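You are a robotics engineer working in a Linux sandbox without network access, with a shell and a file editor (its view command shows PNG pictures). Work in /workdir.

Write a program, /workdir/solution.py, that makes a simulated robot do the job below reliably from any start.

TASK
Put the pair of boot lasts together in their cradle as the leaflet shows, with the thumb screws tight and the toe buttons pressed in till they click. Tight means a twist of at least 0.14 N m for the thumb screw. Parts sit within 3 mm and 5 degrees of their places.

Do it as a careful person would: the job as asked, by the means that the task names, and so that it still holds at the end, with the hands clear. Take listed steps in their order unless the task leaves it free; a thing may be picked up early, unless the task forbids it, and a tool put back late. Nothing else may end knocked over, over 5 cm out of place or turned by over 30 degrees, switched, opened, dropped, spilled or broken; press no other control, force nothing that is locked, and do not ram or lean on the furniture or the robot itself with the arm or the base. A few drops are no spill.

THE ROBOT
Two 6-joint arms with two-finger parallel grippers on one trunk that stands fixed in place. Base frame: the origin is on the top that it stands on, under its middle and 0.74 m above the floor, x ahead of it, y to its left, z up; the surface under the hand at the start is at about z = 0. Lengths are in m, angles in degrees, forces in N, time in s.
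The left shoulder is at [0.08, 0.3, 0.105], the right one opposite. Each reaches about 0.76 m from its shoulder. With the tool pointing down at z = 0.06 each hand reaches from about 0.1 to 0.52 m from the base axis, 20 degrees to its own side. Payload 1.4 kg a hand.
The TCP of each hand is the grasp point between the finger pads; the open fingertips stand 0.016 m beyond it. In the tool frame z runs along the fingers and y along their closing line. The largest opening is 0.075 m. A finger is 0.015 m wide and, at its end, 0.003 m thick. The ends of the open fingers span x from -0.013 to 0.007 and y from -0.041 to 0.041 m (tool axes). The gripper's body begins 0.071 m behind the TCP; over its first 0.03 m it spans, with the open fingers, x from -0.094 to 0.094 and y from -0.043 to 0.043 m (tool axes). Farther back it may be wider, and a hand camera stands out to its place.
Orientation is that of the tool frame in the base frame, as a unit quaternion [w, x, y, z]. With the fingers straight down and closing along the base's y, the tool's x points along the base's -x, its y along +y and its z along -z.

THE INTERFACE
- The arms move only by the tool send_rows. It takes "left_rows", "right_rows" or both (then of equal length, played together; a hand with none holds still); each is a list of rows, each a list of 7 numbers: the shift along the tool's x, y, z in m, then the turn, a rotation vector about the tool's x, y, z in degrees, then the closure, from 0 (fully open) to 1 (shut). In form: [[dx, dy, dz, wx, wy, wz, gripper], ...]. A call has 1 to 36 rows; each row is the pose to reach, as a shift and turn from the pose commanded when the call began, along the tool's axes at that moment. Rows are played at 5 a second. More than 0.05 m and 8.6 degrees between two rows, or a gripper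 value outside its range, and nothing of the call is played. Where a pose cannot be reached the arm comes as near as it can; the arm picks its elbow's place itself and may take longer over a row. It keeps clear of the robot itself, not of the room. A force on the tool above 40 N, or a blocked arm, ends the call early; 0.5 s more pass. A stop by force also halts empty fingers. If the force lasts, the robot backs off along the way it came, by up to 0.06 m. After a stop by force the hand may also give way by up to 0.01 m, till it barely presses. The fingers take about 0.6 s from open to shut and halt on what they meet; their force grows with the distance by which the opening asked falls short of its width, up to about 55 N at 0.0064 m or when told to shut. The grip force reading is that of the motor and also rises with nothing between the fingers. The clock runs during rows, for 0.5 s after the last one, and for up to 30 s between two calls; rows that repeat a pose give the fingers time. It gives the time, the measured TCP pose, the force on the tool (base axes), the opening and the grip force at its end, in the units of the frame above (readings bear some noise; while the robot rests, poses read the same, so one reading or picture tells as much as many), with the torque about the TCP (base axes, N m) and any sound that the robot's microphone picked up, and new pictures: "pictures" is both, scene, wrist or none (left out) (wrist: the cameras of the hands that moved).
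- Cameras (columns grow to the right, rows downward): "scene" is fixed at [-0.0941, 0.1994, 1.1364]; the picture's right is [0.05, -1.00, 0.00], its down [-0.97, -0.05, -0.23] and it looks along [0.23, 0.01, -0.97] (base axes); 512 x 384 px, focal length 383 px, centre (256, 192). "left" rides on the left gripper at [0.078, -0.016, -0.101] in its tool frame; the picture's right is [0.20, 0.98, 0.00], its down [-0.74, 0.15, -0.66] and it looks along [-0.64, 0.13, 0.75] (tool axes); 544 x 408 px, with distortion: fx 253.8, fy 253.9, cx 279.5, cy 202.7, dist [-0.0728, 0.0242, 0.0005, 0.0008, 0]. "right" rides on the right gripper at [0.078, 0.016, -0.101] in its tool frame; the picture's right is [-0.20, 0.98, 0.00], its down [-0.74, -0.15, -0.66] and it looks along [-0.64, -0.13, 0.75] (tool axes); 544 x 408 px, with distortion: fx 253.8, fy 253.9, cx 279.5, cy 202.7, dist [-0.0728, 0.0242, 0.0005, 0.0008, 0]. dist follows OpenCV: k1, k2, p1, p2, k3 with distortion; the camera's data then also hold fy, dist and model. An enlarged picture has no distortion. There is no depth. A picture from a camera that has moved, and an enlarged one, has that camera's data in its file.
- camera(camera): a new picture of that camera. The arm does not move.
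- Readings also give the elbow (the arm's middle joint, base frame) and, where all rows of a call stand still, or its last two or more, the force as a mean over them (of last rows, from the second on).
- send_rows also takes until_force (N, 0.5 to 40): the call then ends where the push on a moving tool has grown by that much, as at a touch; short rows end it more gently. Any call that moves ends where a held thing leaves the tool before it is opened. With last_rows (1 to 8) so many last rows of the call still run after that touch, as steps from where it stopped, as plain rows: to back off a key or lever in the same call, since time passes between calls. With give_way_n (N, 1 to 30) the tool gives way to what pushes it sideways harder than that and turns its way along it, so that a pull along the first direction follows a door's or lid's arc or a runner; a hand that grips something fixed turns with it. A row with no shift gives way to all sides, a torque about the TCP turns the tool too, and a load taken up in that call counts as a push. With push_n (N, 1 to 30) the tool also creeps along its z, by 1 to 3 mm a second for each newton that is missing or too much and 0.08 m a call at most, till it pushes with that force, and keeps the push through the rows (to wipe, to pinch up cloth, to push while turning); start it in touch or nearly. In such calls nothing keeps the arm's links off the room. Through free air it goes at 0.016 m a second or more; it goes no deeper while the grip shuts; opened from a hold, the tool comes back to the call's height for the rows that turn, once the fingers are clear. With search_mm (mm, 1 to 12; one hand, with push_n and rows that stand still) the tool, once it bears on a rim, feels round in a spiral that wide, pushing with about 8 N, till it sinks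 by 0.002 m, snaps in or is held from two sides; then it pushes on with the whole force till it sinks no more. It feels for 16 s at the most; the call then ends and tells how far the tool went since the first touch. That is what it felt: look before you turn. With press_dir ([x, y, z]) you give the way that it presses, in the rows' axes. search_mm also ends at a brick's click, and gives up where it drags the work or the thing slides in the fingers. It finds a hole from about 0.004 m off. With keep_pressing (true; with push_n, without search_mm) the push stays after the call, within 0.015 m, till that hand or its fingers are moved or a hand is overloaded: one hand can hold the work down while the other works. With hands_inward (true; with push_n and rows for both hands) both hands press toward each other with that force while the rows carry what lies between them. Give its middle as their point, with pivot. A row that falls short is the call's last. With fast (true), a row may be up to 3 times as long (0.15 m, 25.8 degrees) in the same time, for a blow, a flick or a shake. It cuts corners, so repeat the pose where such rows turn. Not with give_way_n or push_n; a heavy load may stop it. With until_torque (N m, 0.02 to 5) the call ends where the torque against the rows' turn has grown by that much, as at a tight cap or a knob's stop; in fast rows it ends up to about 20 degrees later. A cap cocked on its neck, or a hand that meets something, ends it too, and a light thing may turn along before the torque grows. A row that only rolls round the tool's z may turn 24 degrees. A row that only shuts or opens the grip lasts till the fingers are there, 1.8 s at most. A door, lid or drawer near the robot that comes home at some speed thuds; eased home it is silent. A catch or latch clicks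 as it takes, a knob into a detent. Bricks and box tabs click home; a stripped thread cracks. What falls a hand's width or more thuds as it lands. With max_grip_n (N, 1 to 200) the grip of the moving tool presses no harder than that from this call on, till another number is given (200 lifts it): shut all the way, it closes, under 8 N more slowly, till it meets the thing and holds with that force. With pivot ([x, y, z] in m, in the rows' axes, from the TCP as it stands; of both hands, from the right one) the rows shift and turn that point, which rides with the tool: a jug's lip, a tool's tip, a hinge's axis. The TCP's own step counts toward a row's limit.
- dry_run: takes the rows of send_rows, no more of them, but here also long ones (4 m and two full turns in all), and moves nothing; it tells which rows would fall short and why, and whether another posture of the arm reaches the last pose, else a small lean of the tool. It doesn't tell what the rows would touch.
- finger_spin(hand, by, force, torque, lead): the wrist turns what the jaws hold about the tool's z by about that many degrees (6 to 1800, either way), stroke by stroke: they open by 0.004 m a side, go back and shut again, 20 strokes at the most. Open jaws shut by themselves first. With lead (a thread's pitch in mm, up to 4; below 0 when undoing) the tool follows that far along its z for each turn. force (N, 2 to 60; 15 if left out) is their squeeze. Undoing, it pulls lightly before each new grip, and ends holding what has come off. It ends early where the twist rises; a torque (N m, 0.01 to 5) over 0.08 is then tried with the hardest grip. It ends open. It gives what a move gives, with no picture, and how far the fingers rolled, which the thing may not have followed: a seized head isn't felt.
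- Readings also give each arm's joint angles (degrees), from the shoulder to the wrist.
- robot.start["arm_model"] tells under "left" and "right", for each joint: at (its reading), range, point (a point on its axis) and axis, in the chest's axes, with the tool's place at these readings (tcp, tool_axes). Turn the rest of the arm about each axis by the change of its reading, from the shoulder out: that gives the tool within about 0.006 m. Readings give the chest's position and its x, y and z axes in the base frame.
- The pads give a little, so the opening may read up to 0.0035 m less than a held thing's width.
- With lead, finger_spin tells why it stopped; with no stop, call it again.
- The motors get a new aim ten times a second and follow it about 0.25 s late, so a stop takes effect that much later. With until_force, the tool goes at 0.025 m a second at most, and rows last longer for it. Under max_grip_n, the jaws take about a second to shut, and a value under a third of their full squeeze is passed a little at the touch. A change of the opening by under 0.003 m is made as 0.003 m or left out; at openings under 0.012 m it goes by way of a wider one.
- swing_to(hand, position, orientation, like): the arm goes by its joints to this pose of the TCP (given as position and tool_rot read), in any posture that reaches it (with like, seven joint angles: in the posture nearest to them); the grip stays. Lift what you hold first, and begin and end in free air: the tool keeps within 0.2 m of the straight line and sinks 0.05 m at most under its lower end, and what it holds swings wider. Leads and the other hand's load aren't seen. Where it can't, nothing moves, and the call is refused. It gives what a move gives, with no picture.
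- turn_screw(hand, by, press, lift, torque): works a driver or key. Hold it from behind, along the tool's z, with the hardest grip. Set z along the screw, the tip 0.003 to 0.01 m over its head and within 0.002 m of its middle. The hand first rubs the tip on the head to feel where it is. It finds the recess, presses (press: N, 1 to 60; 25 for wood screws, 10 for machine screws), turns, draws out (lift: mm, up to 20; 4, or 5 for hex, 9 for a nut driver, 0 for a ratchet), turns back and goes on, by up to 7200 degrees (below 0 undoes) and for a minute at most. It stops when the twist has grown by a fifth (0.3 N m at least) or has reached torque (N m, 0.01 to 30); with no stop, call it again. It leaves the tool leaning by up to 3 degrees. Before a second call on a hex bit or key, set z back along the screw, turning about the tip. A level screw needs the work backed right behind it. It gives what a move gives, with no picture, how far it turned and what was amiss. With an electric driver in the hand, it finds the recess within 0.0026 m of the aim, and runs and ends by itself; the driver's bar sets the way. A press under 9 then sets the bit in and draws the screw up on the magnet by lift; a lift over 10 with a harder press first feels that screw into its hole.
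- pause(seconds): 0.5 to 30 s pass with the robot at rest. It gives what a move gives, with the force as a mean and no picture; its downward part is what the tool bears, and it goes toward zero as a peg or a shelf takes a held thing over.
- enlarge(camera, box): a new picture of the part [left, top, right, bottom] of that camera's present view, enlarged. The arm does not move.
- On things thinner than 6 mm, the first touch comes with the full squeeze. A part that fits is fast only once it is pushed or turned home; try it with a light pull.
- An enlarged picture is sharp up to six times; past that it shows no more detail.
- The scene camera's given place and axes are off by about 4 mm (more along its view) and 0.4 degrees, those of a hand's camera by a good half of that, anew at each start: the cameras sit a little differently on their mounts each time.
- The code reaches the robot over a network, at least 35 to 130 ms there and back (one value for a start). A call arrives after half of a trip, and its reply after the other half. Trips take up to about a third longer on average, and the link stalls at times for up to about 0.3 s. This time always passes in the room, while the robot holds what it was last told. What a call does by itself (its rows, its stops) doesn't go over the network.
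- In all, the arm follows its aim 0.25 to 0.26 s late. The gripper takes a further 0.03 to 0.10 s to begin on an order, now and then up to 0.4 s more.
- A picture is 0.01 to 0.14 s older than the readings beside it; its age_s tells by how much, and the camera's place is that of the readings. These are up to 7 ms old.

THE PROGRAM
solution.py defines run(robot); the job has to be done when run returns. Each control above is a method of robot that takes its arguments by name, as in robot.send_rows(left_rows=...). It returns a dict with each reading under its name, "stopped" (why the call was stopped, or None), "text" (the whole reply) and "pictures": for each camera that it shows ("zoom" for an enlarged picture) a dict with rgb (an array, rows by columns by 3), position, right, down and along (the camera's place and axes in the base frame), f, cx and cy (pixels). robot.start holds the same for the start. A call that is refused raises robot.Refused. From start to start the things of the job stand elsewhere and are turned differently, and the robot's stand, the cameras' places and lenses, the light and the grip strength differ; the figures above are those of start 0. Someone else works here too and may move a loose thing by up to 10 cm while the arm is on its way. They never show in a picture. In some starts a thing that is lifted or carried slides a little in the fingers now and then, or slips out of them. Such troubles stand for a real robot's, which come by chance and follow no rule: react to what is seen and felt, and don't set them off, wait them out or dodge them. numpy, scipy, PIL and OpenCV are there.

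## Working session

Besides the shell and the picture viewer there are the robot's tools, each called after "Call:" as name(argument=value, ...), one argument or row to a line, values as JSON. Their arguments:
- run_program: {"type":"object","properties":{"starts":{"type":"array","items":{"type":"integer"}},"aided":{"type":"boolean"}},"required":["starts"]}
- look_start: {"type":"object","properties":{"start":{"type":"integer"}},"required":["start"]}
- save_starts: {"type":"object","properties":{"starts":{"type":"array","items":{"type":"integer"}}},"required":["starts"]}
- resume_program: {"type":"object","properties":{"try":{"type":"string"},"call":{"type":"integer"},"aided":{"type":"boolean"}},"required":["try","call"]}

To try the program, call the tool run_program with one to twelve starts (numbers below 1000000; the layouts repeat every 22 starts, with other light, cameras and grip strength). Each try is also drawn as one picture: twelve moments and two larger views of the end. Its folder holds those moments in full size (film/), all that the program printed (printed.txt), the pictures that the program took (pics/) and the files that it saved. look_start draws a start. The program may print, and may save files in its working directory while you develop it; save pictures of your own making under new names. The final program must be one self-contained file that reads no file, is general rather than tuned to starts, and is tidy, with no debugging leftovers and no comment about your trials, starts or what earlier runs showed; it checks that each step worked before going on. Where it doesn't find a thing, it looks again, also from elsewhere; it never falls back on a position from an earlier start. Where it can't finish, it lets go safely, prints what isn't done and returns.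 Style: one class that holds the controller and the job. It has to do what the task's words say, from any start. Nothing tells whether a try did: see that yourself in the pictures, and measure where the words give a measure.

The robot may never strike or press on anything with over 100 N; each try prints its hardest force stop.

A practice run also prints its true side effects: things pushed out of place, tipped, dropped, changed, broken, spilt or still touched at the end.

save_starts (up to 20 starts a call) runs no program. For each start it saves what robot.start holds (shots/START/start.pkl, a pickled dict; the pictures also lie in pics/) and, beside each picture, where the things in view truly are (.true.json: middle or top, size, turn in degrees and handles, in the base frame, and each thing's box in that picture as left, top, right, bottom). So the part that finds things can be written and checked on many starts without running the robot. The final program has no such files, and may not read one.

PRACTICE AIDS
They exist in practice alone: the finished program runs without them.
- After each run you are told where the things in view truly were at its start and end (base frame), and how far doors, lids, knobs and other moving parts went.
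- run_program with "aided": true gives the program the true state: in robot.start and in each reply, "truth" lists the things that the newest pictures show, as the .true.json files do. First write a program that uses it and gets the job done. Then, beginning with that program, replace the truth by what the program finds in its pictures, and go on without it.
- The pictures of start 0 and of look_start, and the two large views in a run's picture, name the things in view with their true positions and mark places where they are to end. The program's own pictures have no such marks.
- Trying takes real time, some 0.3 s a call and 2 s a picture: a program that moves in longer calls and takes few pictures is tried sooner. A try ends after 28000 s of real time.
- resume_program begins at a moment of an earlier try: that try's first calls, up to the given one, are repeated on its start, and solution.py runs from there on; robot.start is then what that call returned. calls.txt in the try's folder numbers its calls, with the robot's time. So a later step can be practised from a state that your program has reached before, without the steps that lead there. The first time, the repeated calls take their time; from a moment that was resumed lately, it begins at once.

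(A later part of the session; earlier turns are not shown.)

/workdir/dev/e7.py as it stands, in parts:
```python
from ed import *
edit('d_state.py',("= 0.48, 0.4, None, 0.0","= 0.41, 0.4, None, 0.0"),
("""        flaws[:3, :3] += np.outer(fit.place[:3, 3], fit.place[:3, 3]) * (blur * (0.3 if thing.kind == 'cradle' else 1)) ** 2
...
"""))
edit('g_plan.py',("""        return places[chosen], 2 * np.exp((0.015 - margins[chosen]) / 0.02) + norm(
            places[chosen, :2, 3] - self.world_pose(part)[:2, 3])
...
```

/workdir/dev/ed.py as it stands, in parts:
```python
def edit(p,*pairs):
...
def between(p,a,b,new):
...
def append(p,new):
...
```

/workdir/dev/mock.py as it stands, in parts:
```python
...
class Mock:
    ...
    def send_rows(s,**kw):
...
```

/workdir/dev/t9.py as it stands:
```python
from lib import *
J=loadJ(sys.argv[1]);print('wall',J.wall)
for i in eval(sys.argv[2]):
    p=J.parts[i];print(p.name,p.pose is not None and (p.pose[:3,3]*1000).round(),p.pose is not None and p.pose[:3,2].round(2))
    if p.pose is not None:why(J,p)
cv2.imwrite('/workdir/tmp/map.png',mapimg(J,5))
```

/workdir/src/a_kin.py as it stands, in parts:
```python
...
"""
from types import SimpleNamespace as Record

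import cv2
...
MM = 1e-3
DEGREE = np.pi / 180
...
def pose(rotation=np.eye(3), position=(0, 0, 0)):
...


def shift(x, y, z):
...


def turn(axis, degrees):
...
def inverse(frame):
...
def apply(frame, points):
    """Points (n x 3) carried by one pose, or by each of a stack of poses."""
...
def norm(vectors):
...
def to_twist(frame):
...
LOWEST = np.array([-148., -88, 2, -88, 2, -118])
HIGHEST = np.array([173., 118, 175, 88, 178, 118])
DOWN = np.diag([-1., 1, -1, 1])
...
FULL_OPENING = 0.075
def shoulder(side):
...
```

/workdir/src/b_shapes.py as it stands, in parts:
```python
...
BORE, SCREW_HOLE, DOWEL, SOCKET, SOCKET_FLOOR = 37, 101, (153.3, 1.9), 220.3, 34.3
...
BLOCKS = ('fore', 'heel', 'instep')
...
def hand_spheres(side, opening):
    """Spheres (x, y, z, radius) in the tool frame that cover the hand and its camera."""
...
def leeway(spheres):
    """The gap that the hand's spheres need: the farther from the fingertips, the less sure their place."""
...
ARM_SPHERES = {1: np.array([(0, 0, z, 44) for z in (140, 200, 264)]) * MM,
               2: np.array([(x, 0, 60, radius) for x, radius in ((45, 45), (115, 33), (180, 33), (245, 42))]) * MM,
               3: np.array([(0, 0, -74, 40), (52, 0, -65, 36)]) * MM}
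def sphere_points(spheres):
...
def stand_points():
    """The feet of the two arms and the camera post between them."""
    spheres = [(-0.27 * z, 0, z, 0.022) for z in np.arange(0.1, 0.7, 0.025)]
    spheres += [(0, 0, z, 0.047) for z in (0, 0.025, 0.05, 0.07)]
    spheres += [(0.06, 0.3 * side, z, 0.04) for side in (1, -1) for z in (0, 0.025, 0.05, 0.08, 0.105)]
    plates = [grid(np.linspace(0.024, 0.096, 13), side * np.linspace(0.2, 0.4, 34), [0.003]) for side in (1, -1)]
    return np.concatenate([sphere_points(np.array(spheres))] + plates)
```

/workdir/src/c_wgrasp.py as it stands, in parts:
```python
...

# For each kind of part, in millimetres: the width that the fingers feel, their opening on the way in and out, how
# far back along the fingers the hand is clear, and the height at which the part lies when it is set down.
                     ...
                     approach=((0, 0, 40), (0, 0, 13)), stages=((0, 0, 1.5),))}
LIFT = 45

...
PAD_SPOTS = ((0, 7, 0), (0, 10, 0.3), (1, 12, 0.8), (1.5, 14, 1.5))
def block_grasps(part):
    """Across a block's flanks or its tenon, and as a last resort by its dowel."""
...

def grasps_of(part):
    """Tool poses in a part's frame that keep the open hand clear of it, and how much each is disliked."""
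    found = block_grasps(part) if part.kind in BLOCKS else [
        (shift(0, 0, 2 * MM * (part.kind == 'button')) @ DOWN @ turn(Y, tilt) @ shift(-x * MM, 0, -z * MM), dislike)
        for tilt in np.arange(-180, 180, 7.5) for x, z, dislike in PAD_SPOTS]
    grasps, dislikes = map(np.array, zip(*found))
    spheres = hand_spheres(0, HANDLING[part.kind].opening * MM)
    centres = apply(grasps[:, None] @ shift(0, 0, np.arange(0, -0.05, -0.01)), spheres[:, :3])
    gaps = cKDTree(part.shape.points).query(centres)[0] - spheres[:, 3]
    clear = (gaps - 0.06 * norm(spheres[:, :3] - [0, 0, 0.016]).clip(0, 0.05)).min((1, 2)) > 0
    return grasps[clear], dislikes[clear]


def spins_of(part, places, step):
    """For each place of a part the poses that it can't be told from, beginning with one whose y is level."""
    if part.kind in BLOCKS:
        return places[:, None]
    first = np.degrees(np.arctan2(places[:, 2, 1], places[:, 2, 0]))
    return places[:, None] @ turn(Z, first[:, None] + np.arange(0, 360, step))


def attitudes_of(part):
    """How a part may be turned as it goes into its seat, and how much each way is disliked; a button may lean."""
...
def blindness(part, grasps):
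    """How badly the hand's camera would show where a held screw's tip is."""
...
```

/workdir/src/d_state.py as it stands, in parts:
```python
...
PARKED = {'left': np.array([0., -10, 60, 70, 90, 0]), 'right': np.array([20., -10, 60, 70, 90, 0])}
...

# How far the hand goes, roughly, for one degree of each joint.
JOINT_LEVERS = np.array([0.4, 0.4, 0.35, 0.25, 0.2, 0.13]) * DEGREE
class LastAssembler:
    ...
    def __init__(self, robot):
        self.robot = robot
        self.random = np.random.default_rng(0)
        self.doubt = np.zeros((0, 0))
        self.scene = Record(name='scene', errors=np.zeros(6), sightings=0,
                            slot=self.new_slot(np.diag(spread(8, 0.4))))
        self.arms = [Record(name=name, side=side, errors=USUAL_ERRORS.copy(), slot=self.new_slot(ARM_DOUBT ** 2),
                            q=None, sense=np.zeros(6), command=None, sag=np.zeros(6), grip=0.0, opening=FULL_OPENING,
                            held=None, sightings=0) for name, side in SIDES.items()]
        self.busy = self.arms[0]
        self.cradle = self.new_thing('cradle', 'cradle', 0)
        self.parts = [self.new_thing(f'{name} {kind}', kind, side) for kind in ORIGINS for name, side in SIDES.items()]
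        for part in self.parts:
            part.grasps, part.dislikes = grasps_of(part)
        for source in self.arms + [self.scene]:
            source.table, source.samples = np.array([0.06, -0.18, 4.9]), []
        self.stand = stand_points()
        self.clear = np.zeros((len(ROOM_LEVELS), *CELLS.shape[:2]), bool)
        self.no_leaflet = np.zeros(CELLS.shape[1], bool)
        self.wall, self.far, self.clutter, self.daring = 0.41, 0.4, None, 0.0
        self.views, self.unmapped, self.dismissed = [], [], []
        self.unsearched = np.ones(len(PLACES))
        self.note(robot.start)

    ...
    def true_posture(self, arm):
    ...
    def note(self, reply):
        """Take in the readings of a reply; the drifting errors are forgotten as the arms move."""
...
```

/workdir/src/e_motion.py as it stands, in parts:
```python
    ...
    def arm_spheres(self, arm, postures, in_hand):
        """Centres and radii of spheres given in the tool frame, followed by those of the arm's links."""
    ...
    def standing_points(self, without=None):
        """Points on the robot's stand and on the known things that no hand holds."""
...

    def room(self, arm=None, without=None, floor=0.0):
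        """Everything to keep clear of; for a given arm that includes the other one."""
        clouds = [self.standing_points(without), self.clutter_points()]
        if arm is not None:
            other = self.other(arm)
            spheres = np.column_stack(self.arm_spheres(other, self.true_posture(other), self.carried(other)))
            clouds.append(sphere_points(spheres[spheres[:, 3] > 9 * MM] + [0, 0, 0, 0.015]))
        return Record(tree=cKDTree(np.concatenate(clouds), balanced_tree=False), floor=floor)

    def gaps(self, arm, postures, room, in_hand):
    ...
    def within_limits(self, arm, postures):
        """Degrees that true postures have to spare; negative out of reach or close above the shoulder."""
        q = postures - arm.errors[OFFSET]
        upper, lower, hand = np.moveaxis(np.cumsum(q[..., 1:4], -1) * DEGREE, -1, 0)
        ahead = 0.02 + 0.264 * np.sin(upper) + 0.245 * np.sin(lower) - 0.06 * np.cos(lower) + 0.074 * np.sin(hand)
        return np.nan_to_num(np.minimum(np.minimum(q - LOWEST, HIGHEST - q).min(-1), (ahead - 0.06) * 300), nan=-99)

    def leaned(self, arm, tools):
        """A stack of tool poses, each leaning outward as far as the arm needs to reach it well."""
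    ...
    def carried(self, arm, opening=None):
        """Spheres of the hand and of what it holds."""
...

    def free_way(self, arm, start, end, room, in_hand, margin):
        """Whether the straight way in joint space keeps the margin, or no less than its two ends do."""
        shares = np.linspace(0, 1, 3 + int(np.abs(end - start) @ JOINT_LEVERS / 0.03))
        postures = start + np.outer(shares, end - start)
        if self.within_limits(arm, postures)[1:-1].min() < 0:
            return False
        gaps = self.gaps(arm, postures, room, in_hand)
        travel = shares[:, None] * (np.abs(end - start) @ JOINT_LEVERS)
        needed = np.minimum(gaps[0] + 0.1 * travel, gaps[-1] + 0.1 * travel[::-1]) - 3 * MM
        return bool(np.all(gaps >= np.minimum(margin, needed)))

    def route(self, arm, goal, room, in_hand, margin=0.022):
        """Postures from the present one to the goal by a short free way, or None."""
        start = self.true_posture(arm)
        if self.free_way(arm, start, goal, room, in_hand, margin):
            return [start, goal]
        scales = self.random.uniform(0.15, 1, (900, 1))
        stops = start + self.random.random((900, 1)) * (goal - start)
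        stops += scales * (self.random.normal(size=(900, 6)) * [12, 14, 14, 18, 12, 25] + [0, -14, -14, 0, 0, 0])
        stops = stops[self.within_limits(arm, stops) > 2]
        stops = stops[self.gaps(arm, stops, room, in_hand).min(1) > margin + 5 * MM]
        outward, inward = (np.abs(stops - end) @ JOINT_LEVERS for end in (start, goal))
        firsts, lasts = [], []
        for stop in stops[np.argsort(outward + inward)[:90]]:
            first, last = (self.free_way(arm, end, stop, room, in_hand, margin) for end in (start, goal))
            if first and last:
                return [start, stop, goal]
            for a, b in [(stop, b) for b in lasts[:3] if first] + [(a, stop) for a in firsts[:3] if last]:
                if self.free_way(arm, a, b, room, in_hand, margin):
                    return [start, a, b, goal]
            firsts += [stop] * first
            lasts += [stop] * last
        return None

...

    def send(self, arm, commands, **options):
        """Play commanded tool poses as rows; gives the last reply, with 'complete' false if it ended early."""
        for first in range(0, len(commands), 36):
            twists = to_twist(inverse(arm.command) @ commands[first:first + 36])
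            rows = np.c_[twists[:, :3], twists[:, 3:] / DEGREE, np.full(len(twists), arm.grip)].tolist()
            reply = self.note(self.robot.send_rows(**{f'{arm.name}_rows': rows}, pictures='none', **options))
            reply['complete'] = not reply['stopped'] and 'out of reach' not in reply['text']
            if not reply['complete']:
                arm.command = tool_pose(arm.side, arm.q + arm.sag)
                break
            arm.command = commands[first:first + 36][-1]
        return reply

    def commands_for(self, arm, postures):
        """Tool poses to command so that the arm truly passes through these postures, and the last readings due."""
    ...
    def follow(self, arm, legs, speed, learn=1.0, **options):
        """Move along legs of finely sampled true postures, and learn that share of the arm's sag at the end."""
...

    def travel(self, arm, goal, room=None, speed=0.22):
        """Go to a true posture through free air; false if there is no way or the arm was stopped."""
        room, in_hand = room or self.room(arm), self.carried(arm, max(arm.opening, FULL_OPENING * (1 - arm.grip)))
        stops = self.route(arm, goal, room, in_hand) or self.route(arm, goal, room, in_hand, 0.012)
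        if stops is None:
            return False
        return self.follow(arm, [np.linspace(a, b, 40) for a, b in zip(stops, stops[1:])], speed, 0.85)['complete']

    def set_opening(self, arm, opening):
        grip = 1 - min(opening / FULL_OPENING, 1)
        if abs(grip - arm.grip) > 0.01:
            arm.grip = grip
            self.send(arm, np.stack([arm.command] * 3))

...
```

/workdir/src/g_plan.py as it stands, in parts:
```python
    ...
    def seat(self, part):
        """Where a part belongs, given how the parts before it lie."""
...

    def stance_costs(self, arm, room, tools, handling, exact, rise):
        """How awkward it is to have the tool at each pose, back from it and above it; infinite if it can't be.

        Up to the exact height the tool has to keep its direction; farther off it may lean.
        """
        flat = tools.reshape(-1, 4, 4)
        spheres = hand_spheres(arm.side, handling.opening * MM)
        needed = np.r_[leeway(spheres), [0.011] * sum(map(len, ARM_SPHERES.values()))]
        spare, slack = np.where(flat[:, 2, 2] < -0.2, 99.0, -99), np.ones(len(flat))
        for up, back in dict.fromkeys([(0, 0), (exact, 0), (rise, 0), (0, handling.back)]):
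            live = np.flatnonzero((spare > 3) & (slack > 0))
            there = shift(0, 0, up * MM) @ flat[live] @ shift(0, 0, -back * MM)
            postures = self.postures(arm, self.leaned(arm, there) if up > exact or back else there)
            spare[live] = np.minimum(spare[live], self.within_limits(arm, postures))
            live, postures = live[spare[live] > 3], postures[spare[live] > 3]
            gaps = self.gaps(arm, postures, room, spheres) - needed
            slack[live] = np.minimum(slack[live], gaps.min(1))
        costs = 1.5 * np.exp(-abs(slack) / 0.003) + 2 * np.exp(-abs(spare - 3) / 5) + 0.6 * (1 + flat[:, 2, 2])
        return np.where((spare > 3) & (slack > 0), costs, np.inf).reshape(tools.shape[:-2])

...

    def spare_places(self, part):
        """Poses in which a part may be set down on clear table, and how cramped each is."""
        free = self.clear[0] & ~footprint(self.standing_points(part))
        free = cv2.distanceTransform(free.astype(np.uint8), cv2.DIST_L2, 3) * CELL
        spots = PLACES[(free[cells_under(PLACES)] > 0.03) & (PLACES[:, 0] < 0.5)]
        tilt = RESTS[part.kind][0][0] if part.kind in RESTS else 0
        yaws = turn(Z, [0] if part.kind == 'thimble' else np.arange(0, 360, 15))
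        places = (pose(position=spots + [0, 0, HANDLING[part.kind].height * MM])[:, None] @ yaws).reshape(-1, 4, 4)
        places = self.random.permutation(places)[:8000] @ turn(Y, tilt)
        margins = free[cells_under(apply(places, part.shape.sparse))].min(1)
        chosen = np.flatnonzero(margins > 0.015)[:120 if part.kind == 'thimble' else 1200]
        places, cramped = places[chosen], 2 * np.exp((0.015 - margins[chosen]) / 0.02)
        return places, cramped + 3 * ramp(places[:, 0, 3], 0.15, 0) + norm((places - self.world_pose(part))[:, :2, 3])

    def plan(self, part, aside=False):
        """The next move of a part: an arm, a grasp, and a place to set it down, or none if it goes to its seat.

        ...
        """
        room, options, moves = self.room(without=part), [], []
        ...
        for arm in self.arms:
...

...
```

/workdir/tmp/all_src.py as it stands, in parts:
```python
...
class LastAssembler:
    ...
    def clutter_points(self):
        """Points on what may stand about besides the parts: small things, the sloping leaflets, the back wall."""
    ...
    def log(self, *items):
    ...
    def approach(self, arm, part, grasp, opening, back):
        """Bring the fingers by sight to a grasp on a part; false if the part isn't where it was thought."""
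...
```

View /workdir/tmp/m.png

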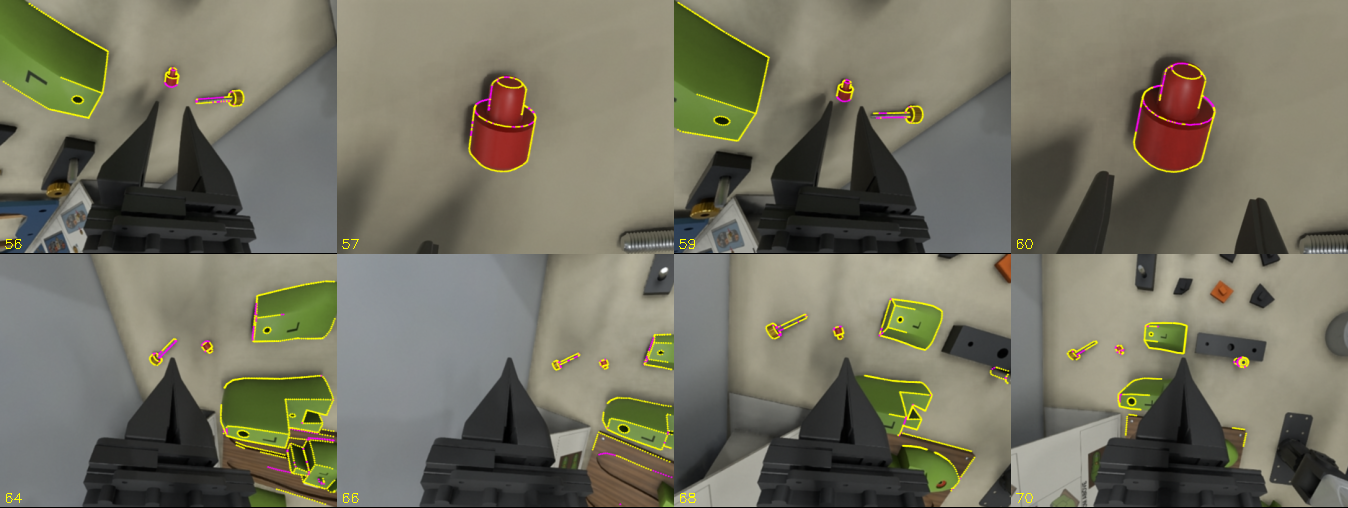

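```bash
cd /workdir/dev; export OMP_NUM_THREADS=1 OPENBLAS_NUM_THREADS=1; python3 t9.py 023_start18/J_53.pkl '[10,6]'; sed -n '30,200p' lib.py | grep -A22 'def why' | cut -c1-260; W=200 X=zzz; grep ' ~ ' ../runs/023_start18/lines.txt | sed -n '20,30p' | cut -c1-150
```

```text
wall 0.7900000000000014
left button [528.  95.   8.] [ 0.46 -0.89  0.  ]
l tilt 0 roll 14 [ 31.  68.  25.  79. 102. -32.] spare [ 6. 12.  9.] slack 0.9 way 0 [  5. -14.  14.   2.] at [515.  91.   4.] vs [460.  85.   3.]
l tilt 0 roll 14 [ 31.  67.  27.  78. 102. -32.] spare [ 7. 13. 10.] slack -1.1 way 0 [  5. -14.  14.   2.] at [515.  91.   2.] vs [460.  85.  -0.]
l tilt 0 roll 29 [ 35.  53.  57.  55. 116. -31.] spare [30. 23. 20.] slack -2.5 way 0 [  5. -14.  14.   2.] at [516.  91.   1.] vs [460.  85.  -0.]
l tilt 7 roll 29 [ 36.  67.  32.  74. 120. -26.] spare [11. 14. 13.] slack -2.9 way 0 [ -2. -14.  14.   2.] at [520.  85.   0.] vs [460.  85.  -0.]
l tilt 0 roll 14 [ 31.  66.  29.  77. 102. -33.] spare [ 8. 14. 11.] slack -3.0 way 0 [  5. -14.  14.   2.] at [515.  92.   0.] vs [460.  85.  -0.]
l tilt 0 roll 29 [ 35.  54.  58.  54. 116. -31.] spare [30. 23. 21.] slack -4.3 way 0 [  5. -14.  14.   2.] at [517.  92.  -1.] vs [460.  85.  -0.]
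r tilt 0 roll 29 [37. 52. 60. 38. 95. 98.] spare [20. 19. 20.] slack -2.5 way 0 [  5. -14.  14.   2.] at [516.  91.   1.] vs [460.  85.  -0.]
r tilt 7 roll 29 [35. 52. 62. 35. 86. 96.] spare [22. 22. 22.] slack -2.9 way 0 [ -2. -14.  14.   2.] at [520.  85.   0.] vs [460.  85.  -0.]
r tilt -7 roll -29 [ 45.  56.  53.  41.  91. -76.] spare [42. 43. 37.] slack -2.9 way 0 [ 5. 14. 14.  2.] at [520.  85.   0.] vs [460.  85.  -0.]
r tilt 14 roll 29 [32. 54. 61. 34. 78. 94.] spare [24. 25. 24.] slack -3.2 way 0 [ -2. -14.  14.   2.] at [520.  85.  -0.] vs [460.  85.  -0.]
r tilt -14 roll -29 [ 42.  53.  58.  37.  83. -78.] spare [40. 40. 40.] slack -3.3 way 0 [ 5. 14. 14.  2.] at [520.  85.  -0.] vs [460.  85.  -0.]
r tilt 22 roll 29 [30. 56. 60. 34. 69. 92.] spare [26. 28. 26.] slack -3.6 way 0 [ -2. -14.  14.   2.] at [520.  85.  -1.] vs [460.  85.  -0.]
left screw [632. 125.  11.] [0.77 0.63 0.12]
l tilt -22 roll -14 [ 16.  71.  19.  65. 100.  55.] spare [17. 19. 26.] slack 1.9 way 0 [ 5. 19. 14.  2.] at [618. 137.   5.] vs [536.  95.   8.]
l tilt -29 roll -14 [ 19.  58.  45.  48. 107.  56.] spare [37. 34. 23.] slack 1.5 way 0 [ 5. 19. 14.  2.] at [619. 137.   5.] vs [536.  95.   8.]
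l tilt -37 roll -14 [ 21.  53.  57.  37. 114.  56.] spare [47. 44. 37.] slack 1.1 way 0 [ 5. 19. 14.  2.] at [619. 137.   4.] vs [712. 138.   6.]
l tilt -44 roll -14 [ 23.  50.  66.  28. 122.  56.] spare [56. 53. 47.] slack 0.8 way 0 [ 5. 19. 14.  2.] at [619. 137.   4.] vs [712. 138.   6.]
l tilt -22 roll -14 [ 16.  71.  19.  65. 100.  55.] spare [17. 20. 27.] slack -0.1 way 0 [ 5. 19. 14.  2.] at [619. 137.   3.] vs [712. 138.   6.]
l tilt -29 roll -14 [ 19.  59.  45.  48. 107.  56.] spare [37. 34. 24.] slack -0.5 way 0 [ 5. 19. 14.  2.] at [619. 137.   3.] vs [712. 138.   6.]
r tilt -62 roll 44 [26. 81. 26.  7. 52. 32.] spare [24. 48. 34.] slack -17.0 way 0 [  85.   16. -108.   21.] at [514.  35.  10.] vs [461.  35.   9.]
r tilt -62 roll 44 [26. 83. 23.  9. 52. 32.] spare [21. 48. 33.] slack -18.0 way 0 [  85.   16. -108.   21.] at [514.  37.   9.] vs [526.  88.   9.]
r tilt -60 roll 29 [29. 75. 33. 11. 63. 19.] spare [31. 57. 18.] slack -19.1 way 0 [  85.   16. -108.   21.] at [511.  38.   8.] vs [461.  38.   7.]
r tilt -62 roll 44 [26. 84. 21.  9. 53. 33.] spare [19. 48. 32.] slack -19.3 way 0 [  85.   16. -108.   21.] at [514.  38.   7.] vs [526.  88.   9.]
r tilt -60 roll 29 [29. 75. 32. 11. 63. 19.] spare [30. 56. 39.] slack -20.3 way 0 [  85.   16. -108.   21.] at [512.  40.   6.] vs [523.  89.   8.]
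r tilt -60 roll 29 [29. 76. 31. 12. 63. 20.] spare [29. 56. 38.] slack -21.9 way 0 [  85.   16. -108.   21.] at [512.  41.   5.] vs [523.  89.   8.]
def why(J,p,n=6,tools=None,rise=LIFT,arms=None):
    h=HANDLING[p.kind];room=J.room(without=p)
    if tools is None:tools=(spins_of(p,p.pose[None],15)[0][:,None]@p.grasps).reshape(-1,4,4)
    tools=tools[tools[:,2,2]<-.2]
    for arm in arms or J.arms:
        sp=hand_spheres(arm.side,h.opening*MM);needed=.5*MM+.035*np.r_[norm(sp[:,:3]-[0,0,.012]),[.3]*9]
        q=np.stack([J.postures(arm,t) for t in (tools,J.leaned(arm,tools@shift(0,0,-h.back*MM)),J.leaned(arm,shift(0,0,rise*MM)@tools))],1);s=J.within_limits(arm,q)
        ok=np.flatnonzero(s.min(1)>-8)
        if not len(ok):print(arm.name,'unreachable');continue
        g=J.gaps(arm,q[ok],room,sp)-needed
        for j in np.argsort(-np.minimum(g.min((1,2))*1000,(s[ok].min(1)-3)))[:n]:
            k,i=np.unravel_index(g[j].argmin(),g[j].shape);c=J.arm_spheres(arm,q[ok[j],k],sp)[0][i]
            print(arm.name[0],angs(tools[ok[j]]),q[ok[j],0].round(),'spare',s[ok[j]].round(),'slack %.1f'%(g[j].min()*1000),'way',k,(sp[i]*1000).round() if i<len(sp) else 'link%d'%(i-len(sp)),'at',(c*1000).round(),'vs',(room.tree.data[room.tree.query(c)[1]]*10
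def overlay(e,p):
    if not e.get('fits') or os.environ.get('N'):return p['rgb'][...,::-1].copy()
    im=make_view(p).rgb[...,::-1].copy()
    for n,U,M in e['fits']:
        for u,m in zip(U.astype(float),M):
            if abs(u).max()<3000:cv2.circle(im,tuple(np.round(u*16).astype(int).tolist()),14,(0,255,255) if m>.4 else (255,0,255),-1,cv2.LINE_AA,4)
    return im
46 ~ 0.6 [-0.10 -0.03 -0.09 0.01 0.03 0.03] [-0.35 -0.23 -0.48] [0.00 -0.02 0.20 0.04 0.03 0.03]
48 ~ 0 [-0.13 -0.01 -0.08 -0.06 0.09 0.06] [-0.59 -0.85 -0.36] [0.1 0.5 1.2 -1.7 0.1 0.1]
49 ~ 0 [0.06 0.24 0.32 -0.45 0.07 0.04] [0.4 -0.2 2.5] [-0.15 -0.24 1.42 -1.31 0.07 0.03]
50 ~ 0 [0.00 -0.00 0.10 -0.13 0.10 0.10] [0.13 -0.11 0.37] [0.0000 0.0000 0.0000 0.0000 0.0000 0.0000]
52 ~ 0.4 [0.06 0.61 0.04 -1.49 0.10 0.04] [-5.9 -0.2 3.5] [0.0 -4.2 -7.7 11.9 0.0 0.0]
55 ~ 0.85 [-0.16 0.60 -0.30 -0.81 -0.31 0.02] [-3.1 1.6 3.7] [35.2 46.5 -63.1 9.2 12.8 -27.8]
58 ~ 0.6 [0.20 -0.24 0.53 -0.31 0.23 -0.35] [0.74 0.64 -0.13] [-1.0 3.1 0.7 -3.7 -0.1 2.1]
61 ~ 0.4 [-0.03 -0.26 0.13 0.08 -0.19 -0.01] [0.96 -0.36 -1.25] [1.4 -10.4 9.9 -4.1 0.9 1.2]
63 ~ 0.85 [0.23 0.11 0.25 -0.25 0.11 0.16] [0.6 1.7 2.2] [-8.9 -7.4 -1.5 4.4 -12.3 118.7]
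65 ~ 0.85 [-0.05 -0.69 1.05 -0.27 0.18 -0.02] [1.6 -1.3 -0.1] [-9.1 -9.1 -5.8 -7.9 -15.2 5.6]
67 ~ 0.85 [0.3 0.8 -1.6 0.4 0.0 0.2] [-3.7 3.3 -2.4] [-3.1 0.8 22.9 8.3 -5.0 9.3]
```

View /workdir/tmp/map.png

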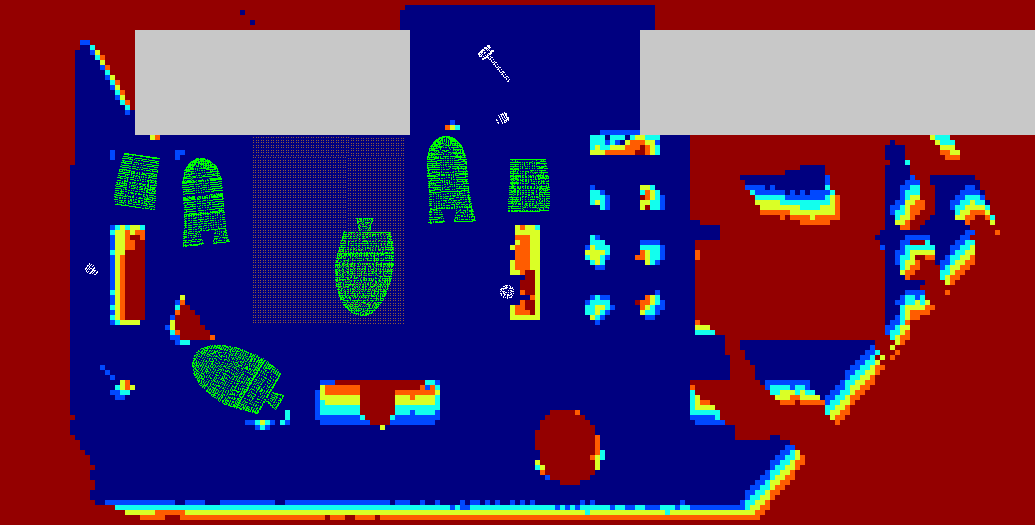

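```bash
cd /workdir/dev; cat > e.py <<'E'
from ed import *
edit('a_kin.py',('from types import SimpleNamespace as Record\n','import re\nfrom types import SimpleNamespace as Record\n'))
edit('b_shapes.py',("spheres = [(-0.27 * z, 0, z, 0.022) for z in np.arange(0.1, 0.7, 0.025)]","spheres = [(-0.27 * z, 0, z, 0.03) for z in np.arange(0.1, 0.7, 0.025)]"))
between('c_wgrasp.py',"# For each kind of part","LIFT = 45",'''# For each kind of part, in millimetres. 'by' and 'toward' name a thing and a distance from the heel: these give the
# seat its place and its heading. 'approach' leads, in the seat's frame, to where the part is aimed, and 'stages'
# lead on to where it is let go; there it may stay 'slack' too high. 'depth' is how far it goes in, 'proud' how
# far it stands out till it is fastened, 'height' where it lies on the table and 'back' where the hand is clear of it.
HANDLING = {
    'fore': Record(by=('cradle', 220), toward=('cradle', 126), approach=((-1.5, 0, 45), (-1.5, 0, 11)),
                   stages=((-1.5, 0, 3), (1.5, 0, -2)), slack=2.5, depth=7, proud=0, height=0, back=55),
    'heel': Record(by=('fore', 126), toward=('cradle', 20), approach=((0, 0, 78), (0, 0, 53)),
                   stages=((0, 0, 43), (0, 0, 28), (0, 0, 11), (0, 0, -2)), slack=2.5, depth=49, proud=0, height=0,
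                   back=75),
    'instep': Record(by=('fore', 153), toward=('heel', SCREW_HOLE), approach=((12, 0, 58), (6, 0, 17), (1, 0, 15)),
                     stages=((-1, 0, 13), (-0.5, 0, 5), (0, 0, -2)), slack=2.5, depth=10, proud=0, height=0, back=55),
    'screw': Record(by=('instep', SCREW_HOLE), toward=('instep', 0), approach=((0, 0, 80), (0, 0, 57)),
                    stages=((0, 0, 47), (0, 0, 36), (0, 0, 24)), slack=2.5, depth=53, proud=5, height=11.5, back=45),
    'thimble': Record(by=('heel', BORE), toward=('heel', 0), approach=((0, 0, 60), (0, 0, 38)),
                      stages=((0, 0, 28), (0, 0, 19), (0, 0, 10)), slack=2.5, depth=34, proud=0, height=38, back=45),
    'button': Record(by=('fore', SOCKET), toward=('fore', 0), approach=((0, 0, 40), (0, 0, 13)),
                     stages=((0, 0, -1.5),), slack=4, depth=7, proud=0, height=7, back=45)}

# Ways to hold a part: its width between the fingers and their opening, in millimetres. For a turned part also the
# height on its axis where they close, and by how many degrees they are turned from across it to along it.
# Only the first way seats a part; the others fetch it from awkward places.
HOLDS = {'fore': ((26, 42), (26, 35)), 'heel': ((54, 75), (54, 68)), 'instep': ((54, 72), (54, 66)),
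         'screw': ((22, 34, 0, 0), (22, 27.5, 0, 0), (6, 14, -16, 0), (6, 14, -28, 0)),
         'thimble': ((21, 33, 0, 0), (21, 26.5, 0, 0)),
         'button': ((14, 24, 2, 0), (14, 19.5, 0, 0), (19, 27, -3.5, 90), (19, 27, -3.5, -90))}
''')
between('c_wgrasp.py',"def grasps_of(part):","def spins_of",'''def hold_of(part, width, opening, height=0, twist=0):
    """A way to hold a part, with the tool poses in its frame that keep the open hand clear, and their dislikes."""
    found = block_grasps(part) if part.kind in BLOCKS else [
        (shift(0, 0, height * MM) @ turn(X, twist) @ DOWN @ turn(Y, tilt) @ shift(-x * MM, 0, -z * MM), dislike)
        for tilt in np.arange(-180, 180, 7.5) for x, z, dislike in PAD_SPOTS]
    grasps, dislikes = map(np.array, zip(*found))
    spheres = hand_spheres(0, opening * MM)
    centres = apply(grasps[:, None] @ shift(0, 0, np.arange(0, -0.05, -0.01)), spheres[:, :3])
    gaps = cKDTree(part.shape.points).query(centres)[0] - spheres[:, 3]
    clear = (gaps - 0.06 * norm(spheres[:, :3] - [0, 0, 0.016]).clip(0, 0.05)).min((1, 2)) > 0
    return Record(width=width, opening=opening, back=HANDLING[part.kind].back, across=twist == 0,
                  grasps=grasps[clear], dislikes=dislikes[clear])


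''')
edit('d_state.py',("            part.grasps, part.dislikes = grasps_of(part)\n","            part.holds = [hold_of(part, *sizes) for sizes in HOLDS[part.kind]]\n"),
 ("held=None, sightings=0) for name","held=None, hold=None, barred=[], sightings=0) for name"),
 ("# How far the hand goes,","# How many degrees an arm keeps from postures in which it has failed.\nSHUNNED = 8\n\n# How far the hand goes,"))
edit('e_motion.py',
("""            clouds.append(sphere_points(spheres[spheres[:, 3] > 9 * MM] + [0, 0, 0, 0.015]))
""","""            spheres = np.r_[spheres, [(*shoulder(other.side)[:2], z, 0.043) for z in (0.05, 0.1, 0.15, 0.19)]]
            clouds.append(sphere_points(spheres[spheres[:, 3] > 9 * MM] + [0, 0, 0, 0.018]))
"""),
('''        """Degrees that true postures have to spare; negative out of reach or close above the shoulder."""''',
 '''        """Degrees that true postures have to spare; negative out of reach, close above the shoulder or if barred."""'''),
("""        return np.nan_to_num(np.minimum(np.minimum(q - LOWEST, HIGHEST - q).min(-1), (ahead - 0.06) * 300), nan=-99)
""","""        spare = np.nan_to_num(np.minimum(np.minimum(q - LOWEST, HIGHEST - q).min(-1), (ahead - 0.06) * 300), nan=-99)
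        if arm.barred:
            spare = np.minimum(spare, cKDTree(arm.barred).query(np.nan_to_num(postures))[0] - SHUNNED)
        return spare
"""),
("""        if self.within_limits(arm, postures)[1:-1].min() < 0:
            return False
""","""        spare = self.within_limits(arm, postures)
        if spare.min() < min(0, spare[0], spare[-1]):
            return False
"""),
("""            twists = to_twist(inverse(arm.command) @ commands[first:first + 36])
            rows = np.c_[twists[:, :3], twists[:, 3:] / DEGREE, np.full(len(twists), arm.grip)].tolist()
            reply = self.note(self.robot.send_rows(**{f'{arm.name}_rows': rows}, pictures='none', **options))
""","""            rows = self.rows(arm, commands[first:first + 36])
            reply = self.note(self.robot.send_rows(**rows, pictures='none', **options))
"""),
("""    def send(self, arm,""","""    def rows(self, arm, commands):
        twists = to_twist(inverse(arm.command) @ commands)
        rows = np.c_[twists[:, :3], twists[:, 3:] / DEGREE, np.full(len(twists), arm.grip)]
        return {f'{arm.name}_rows': rows.tolist()}

    def send(self, arm,"""))
between('e_motion.py',"    def travel(self","    def set_opening",'''    def permitted(self, arm, postures):
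        """Whether the robot would let an arm go this way, once it is clear of where it is; if not, bar what it won't."""
        postures = postures[np.linspace(0, len(postures) - 1, 37).astype(int)[1:]]
        text = self.robot.dry_run(**self.rows(arm, self.commands_for(arm, postures)[0]))['text']
        short = [int(row) - 1 for row in re.findall(r'\\d+', text.partition('(')[0])]
        short = [row for count, row in enumerate(short) if row != count or row > 8]
        arm.barred += list(postures[short])
        if short:
            self.log('barred', arm.name, postures[short[0]], len(short), text.partition('(')[2][:70])
        return not short

    def travel(self, arm, goal, room=None, speed=0.22):
        """Go to a true posture through free air; false if there is no way or the arm was stopped."""
        room, in_hand = room or self.room(arm), self.carried(arm, max(arm.opening, FULL_OPENING * (1 - arm.grip)))
        for margin in (0.022, 0.022, 0.012, 0.012, 0.006):
            stops = self.route(arm, goal, room, in_hand, margin) if self.within_limits(arm, goal) > 0 else None
            legs = stops and [np.linspace(a, b, 40) for a, b in zip(stops, stops[1:])]
            if legs and self.permitted(arm, np.concatenate(legs)):
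                reply = self.follow(arm, legs, speed, 0.85)
                if not reply['complete'] and 'left the tool' not in (reply['stopped'] or ''):
                    self.back_off(arm, np.concatenate(legs))
                return reply['complete']
        return False

    def back_off(self, arm, postures):
        """After a stop on a way, bar what lies just ahead and go a little way back."""
        along = np.cumsum(norm(np.diff(postures, axis=0, prepend=postures[:1])))
        here = along[norm(postures - self.true_posture(arm)).argmin()]
        arm.barred.append(postures[np.abs(along - here - 3).argmin()])
        self.follow(arm, [np.linspace(self.true_posture(arm), postures[np.abs(along - here + 8).argmin()], 12)], 0.08, 0)

''')
edit('e_motion.py',("in_hand, margin=0.022):","in_hand, margin):"))
between('g_plan.py',"    def stance_costs","    def spare_places",'''    def stance_costs(self, arm, room, tools, hold, exact, rise):
        """How awkward it is to have the tool at each pose, back from it and above it; infinite if it can't be.

        Up to the exact height the tool has to keep its direction; farther off it may lean.
        """
        flat = tools.reshape(-1, 4, 4)
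        spheres = hand_spheres(arm.side, hold.opening * MM)
        needed = np.r_[leeway(spheres), [0.011] * sum(map(len, ARM_SPHERES.values()))]
        spare, slack = np.where(flat[:, 2, 2] < -0.2, 99.0, -99), np.ones(len(flat))
        for up, back in dict.fromkeys([(0, 0), (exact, 0), (rise, 0), (0, hold.back)]):
            live = np.flatnonzero((spare > 3) & (slack > 0))
            there = shift(0, 0, up * MM) @ flat[live] @ shift(0, 0, -back * MM)
            postures = self.postures(arm, self.leaned(arm, there) if up > exact or back else there)
            spare[live] = np.minimum(spare[live], self.within_limits(arm, postures))
            live, postures = live[spare[live] > 3], postures[spare[live] > 3]
            gaps = self.gaps(arm, postures, room, spheres) - needed
            slack[live] = np.minimum(slack[live], gaps.min(1))
        costs = 1.5 * np.exp(-abs(slack) / 0.003) + 2 * np.exp(-abs(spare - 3) / 5) + 0.6 * (1 + flat[:, 2, 2])
        return np.where((spare > 3) & (slack > 0), costs, np.inf).reshape(tools.shape[:-2])

    def table_costs(self, arm, room, hold, poses, grasps):
        """The cost of taking or leaving a part in each pose with each grasp."""
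        return self.stance_costs(arm, room, poses[..., None, :, :] @ grasps, hold, 0, LIFT)

    def seating_costs(self, arm, room, part, grasps):
        """The cost of seating a part in each of its attitudes with each grasp."""
        handling, (attitudes, dislikes) = HANDLING[part.kind], attitudes_of(part)
        low = handling.stages[-1][2] + handling.slack
        tools = (self.seat(part) @ shift(0, 0, low * MM) @ attitudes)[:, None] @ grasps
        costs = self.stance_costs(arm, room, tools, part.holds[0], *(handling.approach[i][2] - low for i in (-1, 0)))
        return costs + dislikes[:, None] + blindness(part, grasps)

''')
between('g_plan.py',"    def plan(self",None,'''    def takes(self, arm, room, part, hold):
        """For each grasp of a hold: the cheapest way to turn it about the part as that lies now, and its cost."""
        spins = spins_of(part, part.pose[None], 15 if hold is part.holds[0] else 5)[0]
        costs = self.table_costs(arm, room, hold, spins, hold.grasps)
        extra = hold.dislikes + 0.7 * (arm is not self.busy) + 3 * (hold is not part.holds[0])
        return Record(arm=arm, hold=hold, costs=costs.min(0) + extra, extra=extra,
                      grasps=inverse(part.pose) @ spins[costs.argmin(0)] @ hold.grasps)

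    def plan(self, part, aside=False):
        """The next move of a part: an arm, a grasp, and a place to set it down, or none if it goes to its seat.

        A part that no grasp can take straight to its seat is set down where one can. Gives None if it can't be had.
        """
        rooms = {arm.name: self.room(arm, without=part, parked=True) for arm in self.arms}
        options, moves = [self.takes(arm, rooms[arm.name], part, part.holds[0]) for arm in self.arms], []
        for option in options:
            option.seating = self.seating_costs(option.arm, rooms[option.arm.name], part, option.hold.grasps).min(0)
            costs = option.costs + option.seating + np.where(aside, np.inf, 0)
            moves.append(Record(cost=costs.min(), arm=option.arm, hold=option.hold, place=None,
                                grasp=option.grasps[costs.argmin()]))
        if min(move.cost for move in moves) > 6:
            others = [self.takes(arm, rooms[arm.name], part, hold) for arm in self.arms for hold in part.holds[1:]
                      if min(option.costs.min() for option in options) > 4]
            moves += self.detours(part, rooms, options + others, options)
        move = min(moves, key=lambda move: move.cost)
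        return move if np.isfinite(move.cost) else None

    def detours(self, part, rooms, firsts, seconds):
        """For each first option the best move that sets a part down, counting in the best second one that seats it."""
        places, cramped = self.spare_places(part)
        firsts = [option for option in firsts if np.isfinite(option.costs).any()]
        if len(places) == 0 or not firsts:
            return []
        spins = spins_of(part, places, 15 if part.kind == 'thimble' else 180)

        def through(option, costs):
            arm, hold = option.arm, option.hold
            spheres = hand_spheres(arm.side, hold.opening * MM)
            heights = apply(spins[0][:, None] @ hold.grasps, spheres[:, :3])[..., 2] - spheres[:, 3]
            usable = (heights - leeway(spheres) > 0).all(-1).any(0) & np.isfinite(costs)
            cheapest = np.flatnonzero(usable)[np.argsort(costs[usable])[:12]]
            table = np.full((len(places), len(costs)), np.inf)
            table[:, cheapest] = self.table_costs(arm, rooms[arm.name], hold, spins, hold.grasps[cheapest]).min(1)
            return table + costs

        onward = np.min([through(option, option.seating + option.extra).min(1) for option in seconds], 0)
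        moves = []
        for option in sorted(firsts, key=lambda option: option.costs.min())[:4]:
            costs = through(option, option.costs) + (1 + cramped + np.minimum(onward, 30))[:, None]
            place, grasp = np.unravel_index(costs.argmin(), costs.shape)
            moves.append(Record(cost=costs.min(), arm=option.arm, hold=option.hold, place=places[place],
                                grasp=option.grasps[grasp]))
        return moves
''')
edit('e_motion.py',('''    def room(self, arm=None, without=None, floor=0.0):
        """Everything to keep clear of; for a given arm that includes the other one."""
        clouds = [self.standing_points(without), self.clutter_points()]
        if arm is not None:
            other = self.other(arm)
            spheres = np.column_stack(self.arm_spheres(other, self.true_posture(other), self.carried(other)))
            spheres = np.r_[spheres, [(*shoulder(other.side)[:2], z, 0.043) for z in (0.05, 0.1, 0.15, 0.19)]]
            clouds.append(sphere_points(spheres[spheres[:, 3] > 9 * MM] + [0, 0, 0, 0.018]))
''','''    def room(self, arm, without=None, floor=0.0, parked=False):
        """Everything that an arm has to keep clear of, with the other arm as it stands or as it will be parked."""
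        other = self.other(arm)
        q = PARKED[other.name] if parked else self.true_posture(other)
        spheres = np.r_[np.column_stack(self.arm_spheres(other, q, self.carried(other))),
                        [(*shoulder(other.side)[:2], z, 0.043) for z in (0.05, 0.1, 0.15, 0.19)]]
        clouds = [self.standing_points(without), self.clutter_points(),
                  sphere_points(spheres[spheres[:, 3] > 9 * MM] + [0, 0, 0, 0.018])]
'''))
E
python3 e.py; cat t7.py mock.py | cut -c1-220; sed -n '30,200p' lib.py | grep -B1 -A8 'def loadJ\|def mapimg' | cut -c1-220
```

```text
"plan offline from true places"
from lib import *
import json
def world(n):
    st=pickle.load(open(f'/workdir/shots/{n}/start.pkl','rb'));J=LastAssembler(Fake(st));T=json.load(open(f'/workdir/shots/{n}/pics/000_scene.true.json'))['things']
    cy={0:.28,4:.28,8:.28,10:.28,11:.28,12:.28,13:.28,1:.38,6:.38,16:.38,18:.38,5:.33,15:.33,3:.23,2:.18,14:.18,7:.13,17:.08,19:.08,9:.03}[n]
    cx=.285 if n in(3,5,7,15) else .335
    J.put(J.cradle,shift(cx,cy,0),1,1);J.far=cx+.148;J.wall=cy+.41;J.clear[:,(CELLS[:,0,0]>-.03)&(CELLS[:,0,0]<.64)]=True;J.clear[:,:,CELLS[0,:,1]>J.wall]=False;J.clear[:,:,CELLS[0,:,1]<cy-.42]=False
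    J.no_leaflet[:]=abs(CELLS[0,:,1]-cy)>.2
    for th in T:
        t,P=truth_pose(J,th)
        if t:J.put(t,P,1,1)
        else:
            k=[k for k in PROFILES if k in th['name']]
            if k:
                p=J.missing(k)[0] if k[0]!='button' else J.pair('button')['blue' in th['name']]
                z=np.array(PROFILES[p.kind])[:,1];P=shift(*th['centre'])@turn(Z,th['yaw'])@turn(Y,th.get('tilt',0))@shift(0,0,-(z.min()+z.max())/2*MM);J.put(p,P,1,1)
            elif 'tread' in th['name']:
                pts=apply(shift(*th['centre'])@turn(Z,th['yaw']),grid(np.linspace(-.5,.5,30)*th['size'][0],np.linspace(-.5,.5,30)*th['size'][1],[0]));J.clear[:2]&=~footprint(pts)
    for t in J.known():J.clear|=footprint(apply(t.pose,t.shape.points))
    return J
def tilt(T):return round(np.degrees(np.arctan2(T[2,0],-T[2,2])))
if __name__=='__main__':
  for n in eval(sys.argv[1]):
    J=world(n);out=[];t0=time.time()
    def do(p,aside=False):
        for k in range(3):
            m=J.plan(p,aside)
            if m is None:out.append(p.name+' NONE');break
            J.busy=m.arm
            out.append('%s%s:%s%.1f/%d%s'%(p.name[0],p.kind[0],m.arm.name[0],m.cost,tilt(p.pose@m.grasp),'' if m.place is None else '>'))
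            if m.place is None:break
            p.pose=m.place
            if aside:return
        if not aside:p.pose=J.seat(p);p.seated=True
    for p in J.known()[1:]:
        if p.kind in PROFILES and J.support(apply(p.pose,p.shape.points)).max()>0:do(p,True)
    for p in J.parts:
        if p.pose is not None:do(p)
        else:p.pose=J.seat(p);p.seated=True
    print(n,' '.join(out),round(time.time()-t0),flush=True)
"kinematic stand-in for the robot, to shake out coding errors"
from lib import *
class Mock:
    class Refused(Exception):pass
    def __init__(s,n):
        s.start=pickle.load(open(f'/workdir/shots/{n}/start.pkl','rb'));s.st=dict(s.start);s.n=0;s.rows=0
        s.T={h:tool_pose(sd,np.delete(s.st[h+'_joint angles'],2)) for h,sd in SIDES.items()}
        import json;s.st['truth']=s.start['truth']=json.load(open(f'/workdir/shots/{n}/pics/000_scene.true.json'))['things']
    def rep(s,p={}):
        for h,sd in SIDES.items():s.st[h+'_joint angles']=np.insert(posture(sd,s.T[h]),2,0).tolist()
        return {**s.st,'stopped':None,'text':'','pictures':p}
    def swing_to(s,hand,position,orientation,like):
        s.T[hand]=tool_pose(SIDES[hand],np.delete(like,2));return s.rep()
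    def send_rows(s,**kw):
        for h in SIDES:
            if h+'_rows' in kw:
                r=np.array(kw[h+'_rows']);P=from_twist(np.c_[r[:,:3],r[:,3:6]*DEGREE]);d=to_twist(inverse(np.r_[np.eye(4)[None],P[:-1]])@P)
                assert len(r)<=36 and norm(d[:,:3]).max()<.05 and norm(d[:,3:]).max()<8.6*DEGREE,(norm(d[:,:3]).max(),norm(d[:,3:]).max()/DEGREE)
                s.T[h]=s.T[h]@P[-1];s.rows+=len(r);s.st[h+'_opening']=.075*(1-r[-1,6])
        return s.rep()
    def pic(s,c):
        p=dict(s.start['pictures'][c])
        if c!='scene':C=s.T[c]@camera_mount(SIDES[c]);p.update(position=C[:3,3],right=C[:3,0],down=C[:3,1],along=C[:3,2])
        return p
    def camera(s,camera):return {'text':'','pictures':{camera:s.pic(camera)}}
    def enlarge(s,camera,box):return {'text':'','pictures':{'zoom':s.pic(camera)}}
    return '; '.join(out)
def mapimg(J,sc=4):
    h=np.logical_and.accumulate(~J.clear).sum(0);im=cv2.applyColorMap((h*50).astype(np.uint8),cv2.COLORMAP_JET)
    c=J.clutter_points();c=c[(c[:,2]>.06)&(c[:,0]<J.far+.25)]
    if len(c):im[footprint(c)]=200
    im=cv2.resize(im,None,fx=sc,fy=sc,interpolation=0)
    for t in J.known():
        for u in ((apply(J.world_pose(t),t.shape.points)[:,:2]-CELLS[0,0,:2])/CELL*sc+sc/2).astype(int).tolist():cv2.circle(im,u[::-1],0,(60,90,140) if t.kind=='cradle' else (0,255,0) if t.kind in BLOCKS else (255,255,25
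    return np.ascontiguousarray(im[::-1,::-1])
class Replay:
--
    return J
def loadJ(path):
    J=LastAssembler(Fake(pickle.load(open('/workdir/shots/0/start.pkl','rb'))));fresh=J.parts;J.__dict__.update(pickle.load(open('/workdir/runs/'+path,'rb')))
    for p,f in zip(J.parts,fresh):p.shape,p.grasps,p.dislikes=f.shape,f.grasps,f.dislikes
    return J
def angs(T):return 'tilt %d roll %d'%(np.degrees(np.arctan2(T[2,0],-T[2,2])),np.degrees(np.arcsin(T[2,1])))
def why(J,p,n=6,tools=None,rise=LIFT,arms=None):
    h=HANDLING[p.kind];room=J.room(without=p)
    if tools is None:tools=(spins_of(p,p.pose[None],15)[0][:,None]@p.grasps).reshape(-1,4,4)
    tools=tools[tools[:,2,2]<-.2]
```

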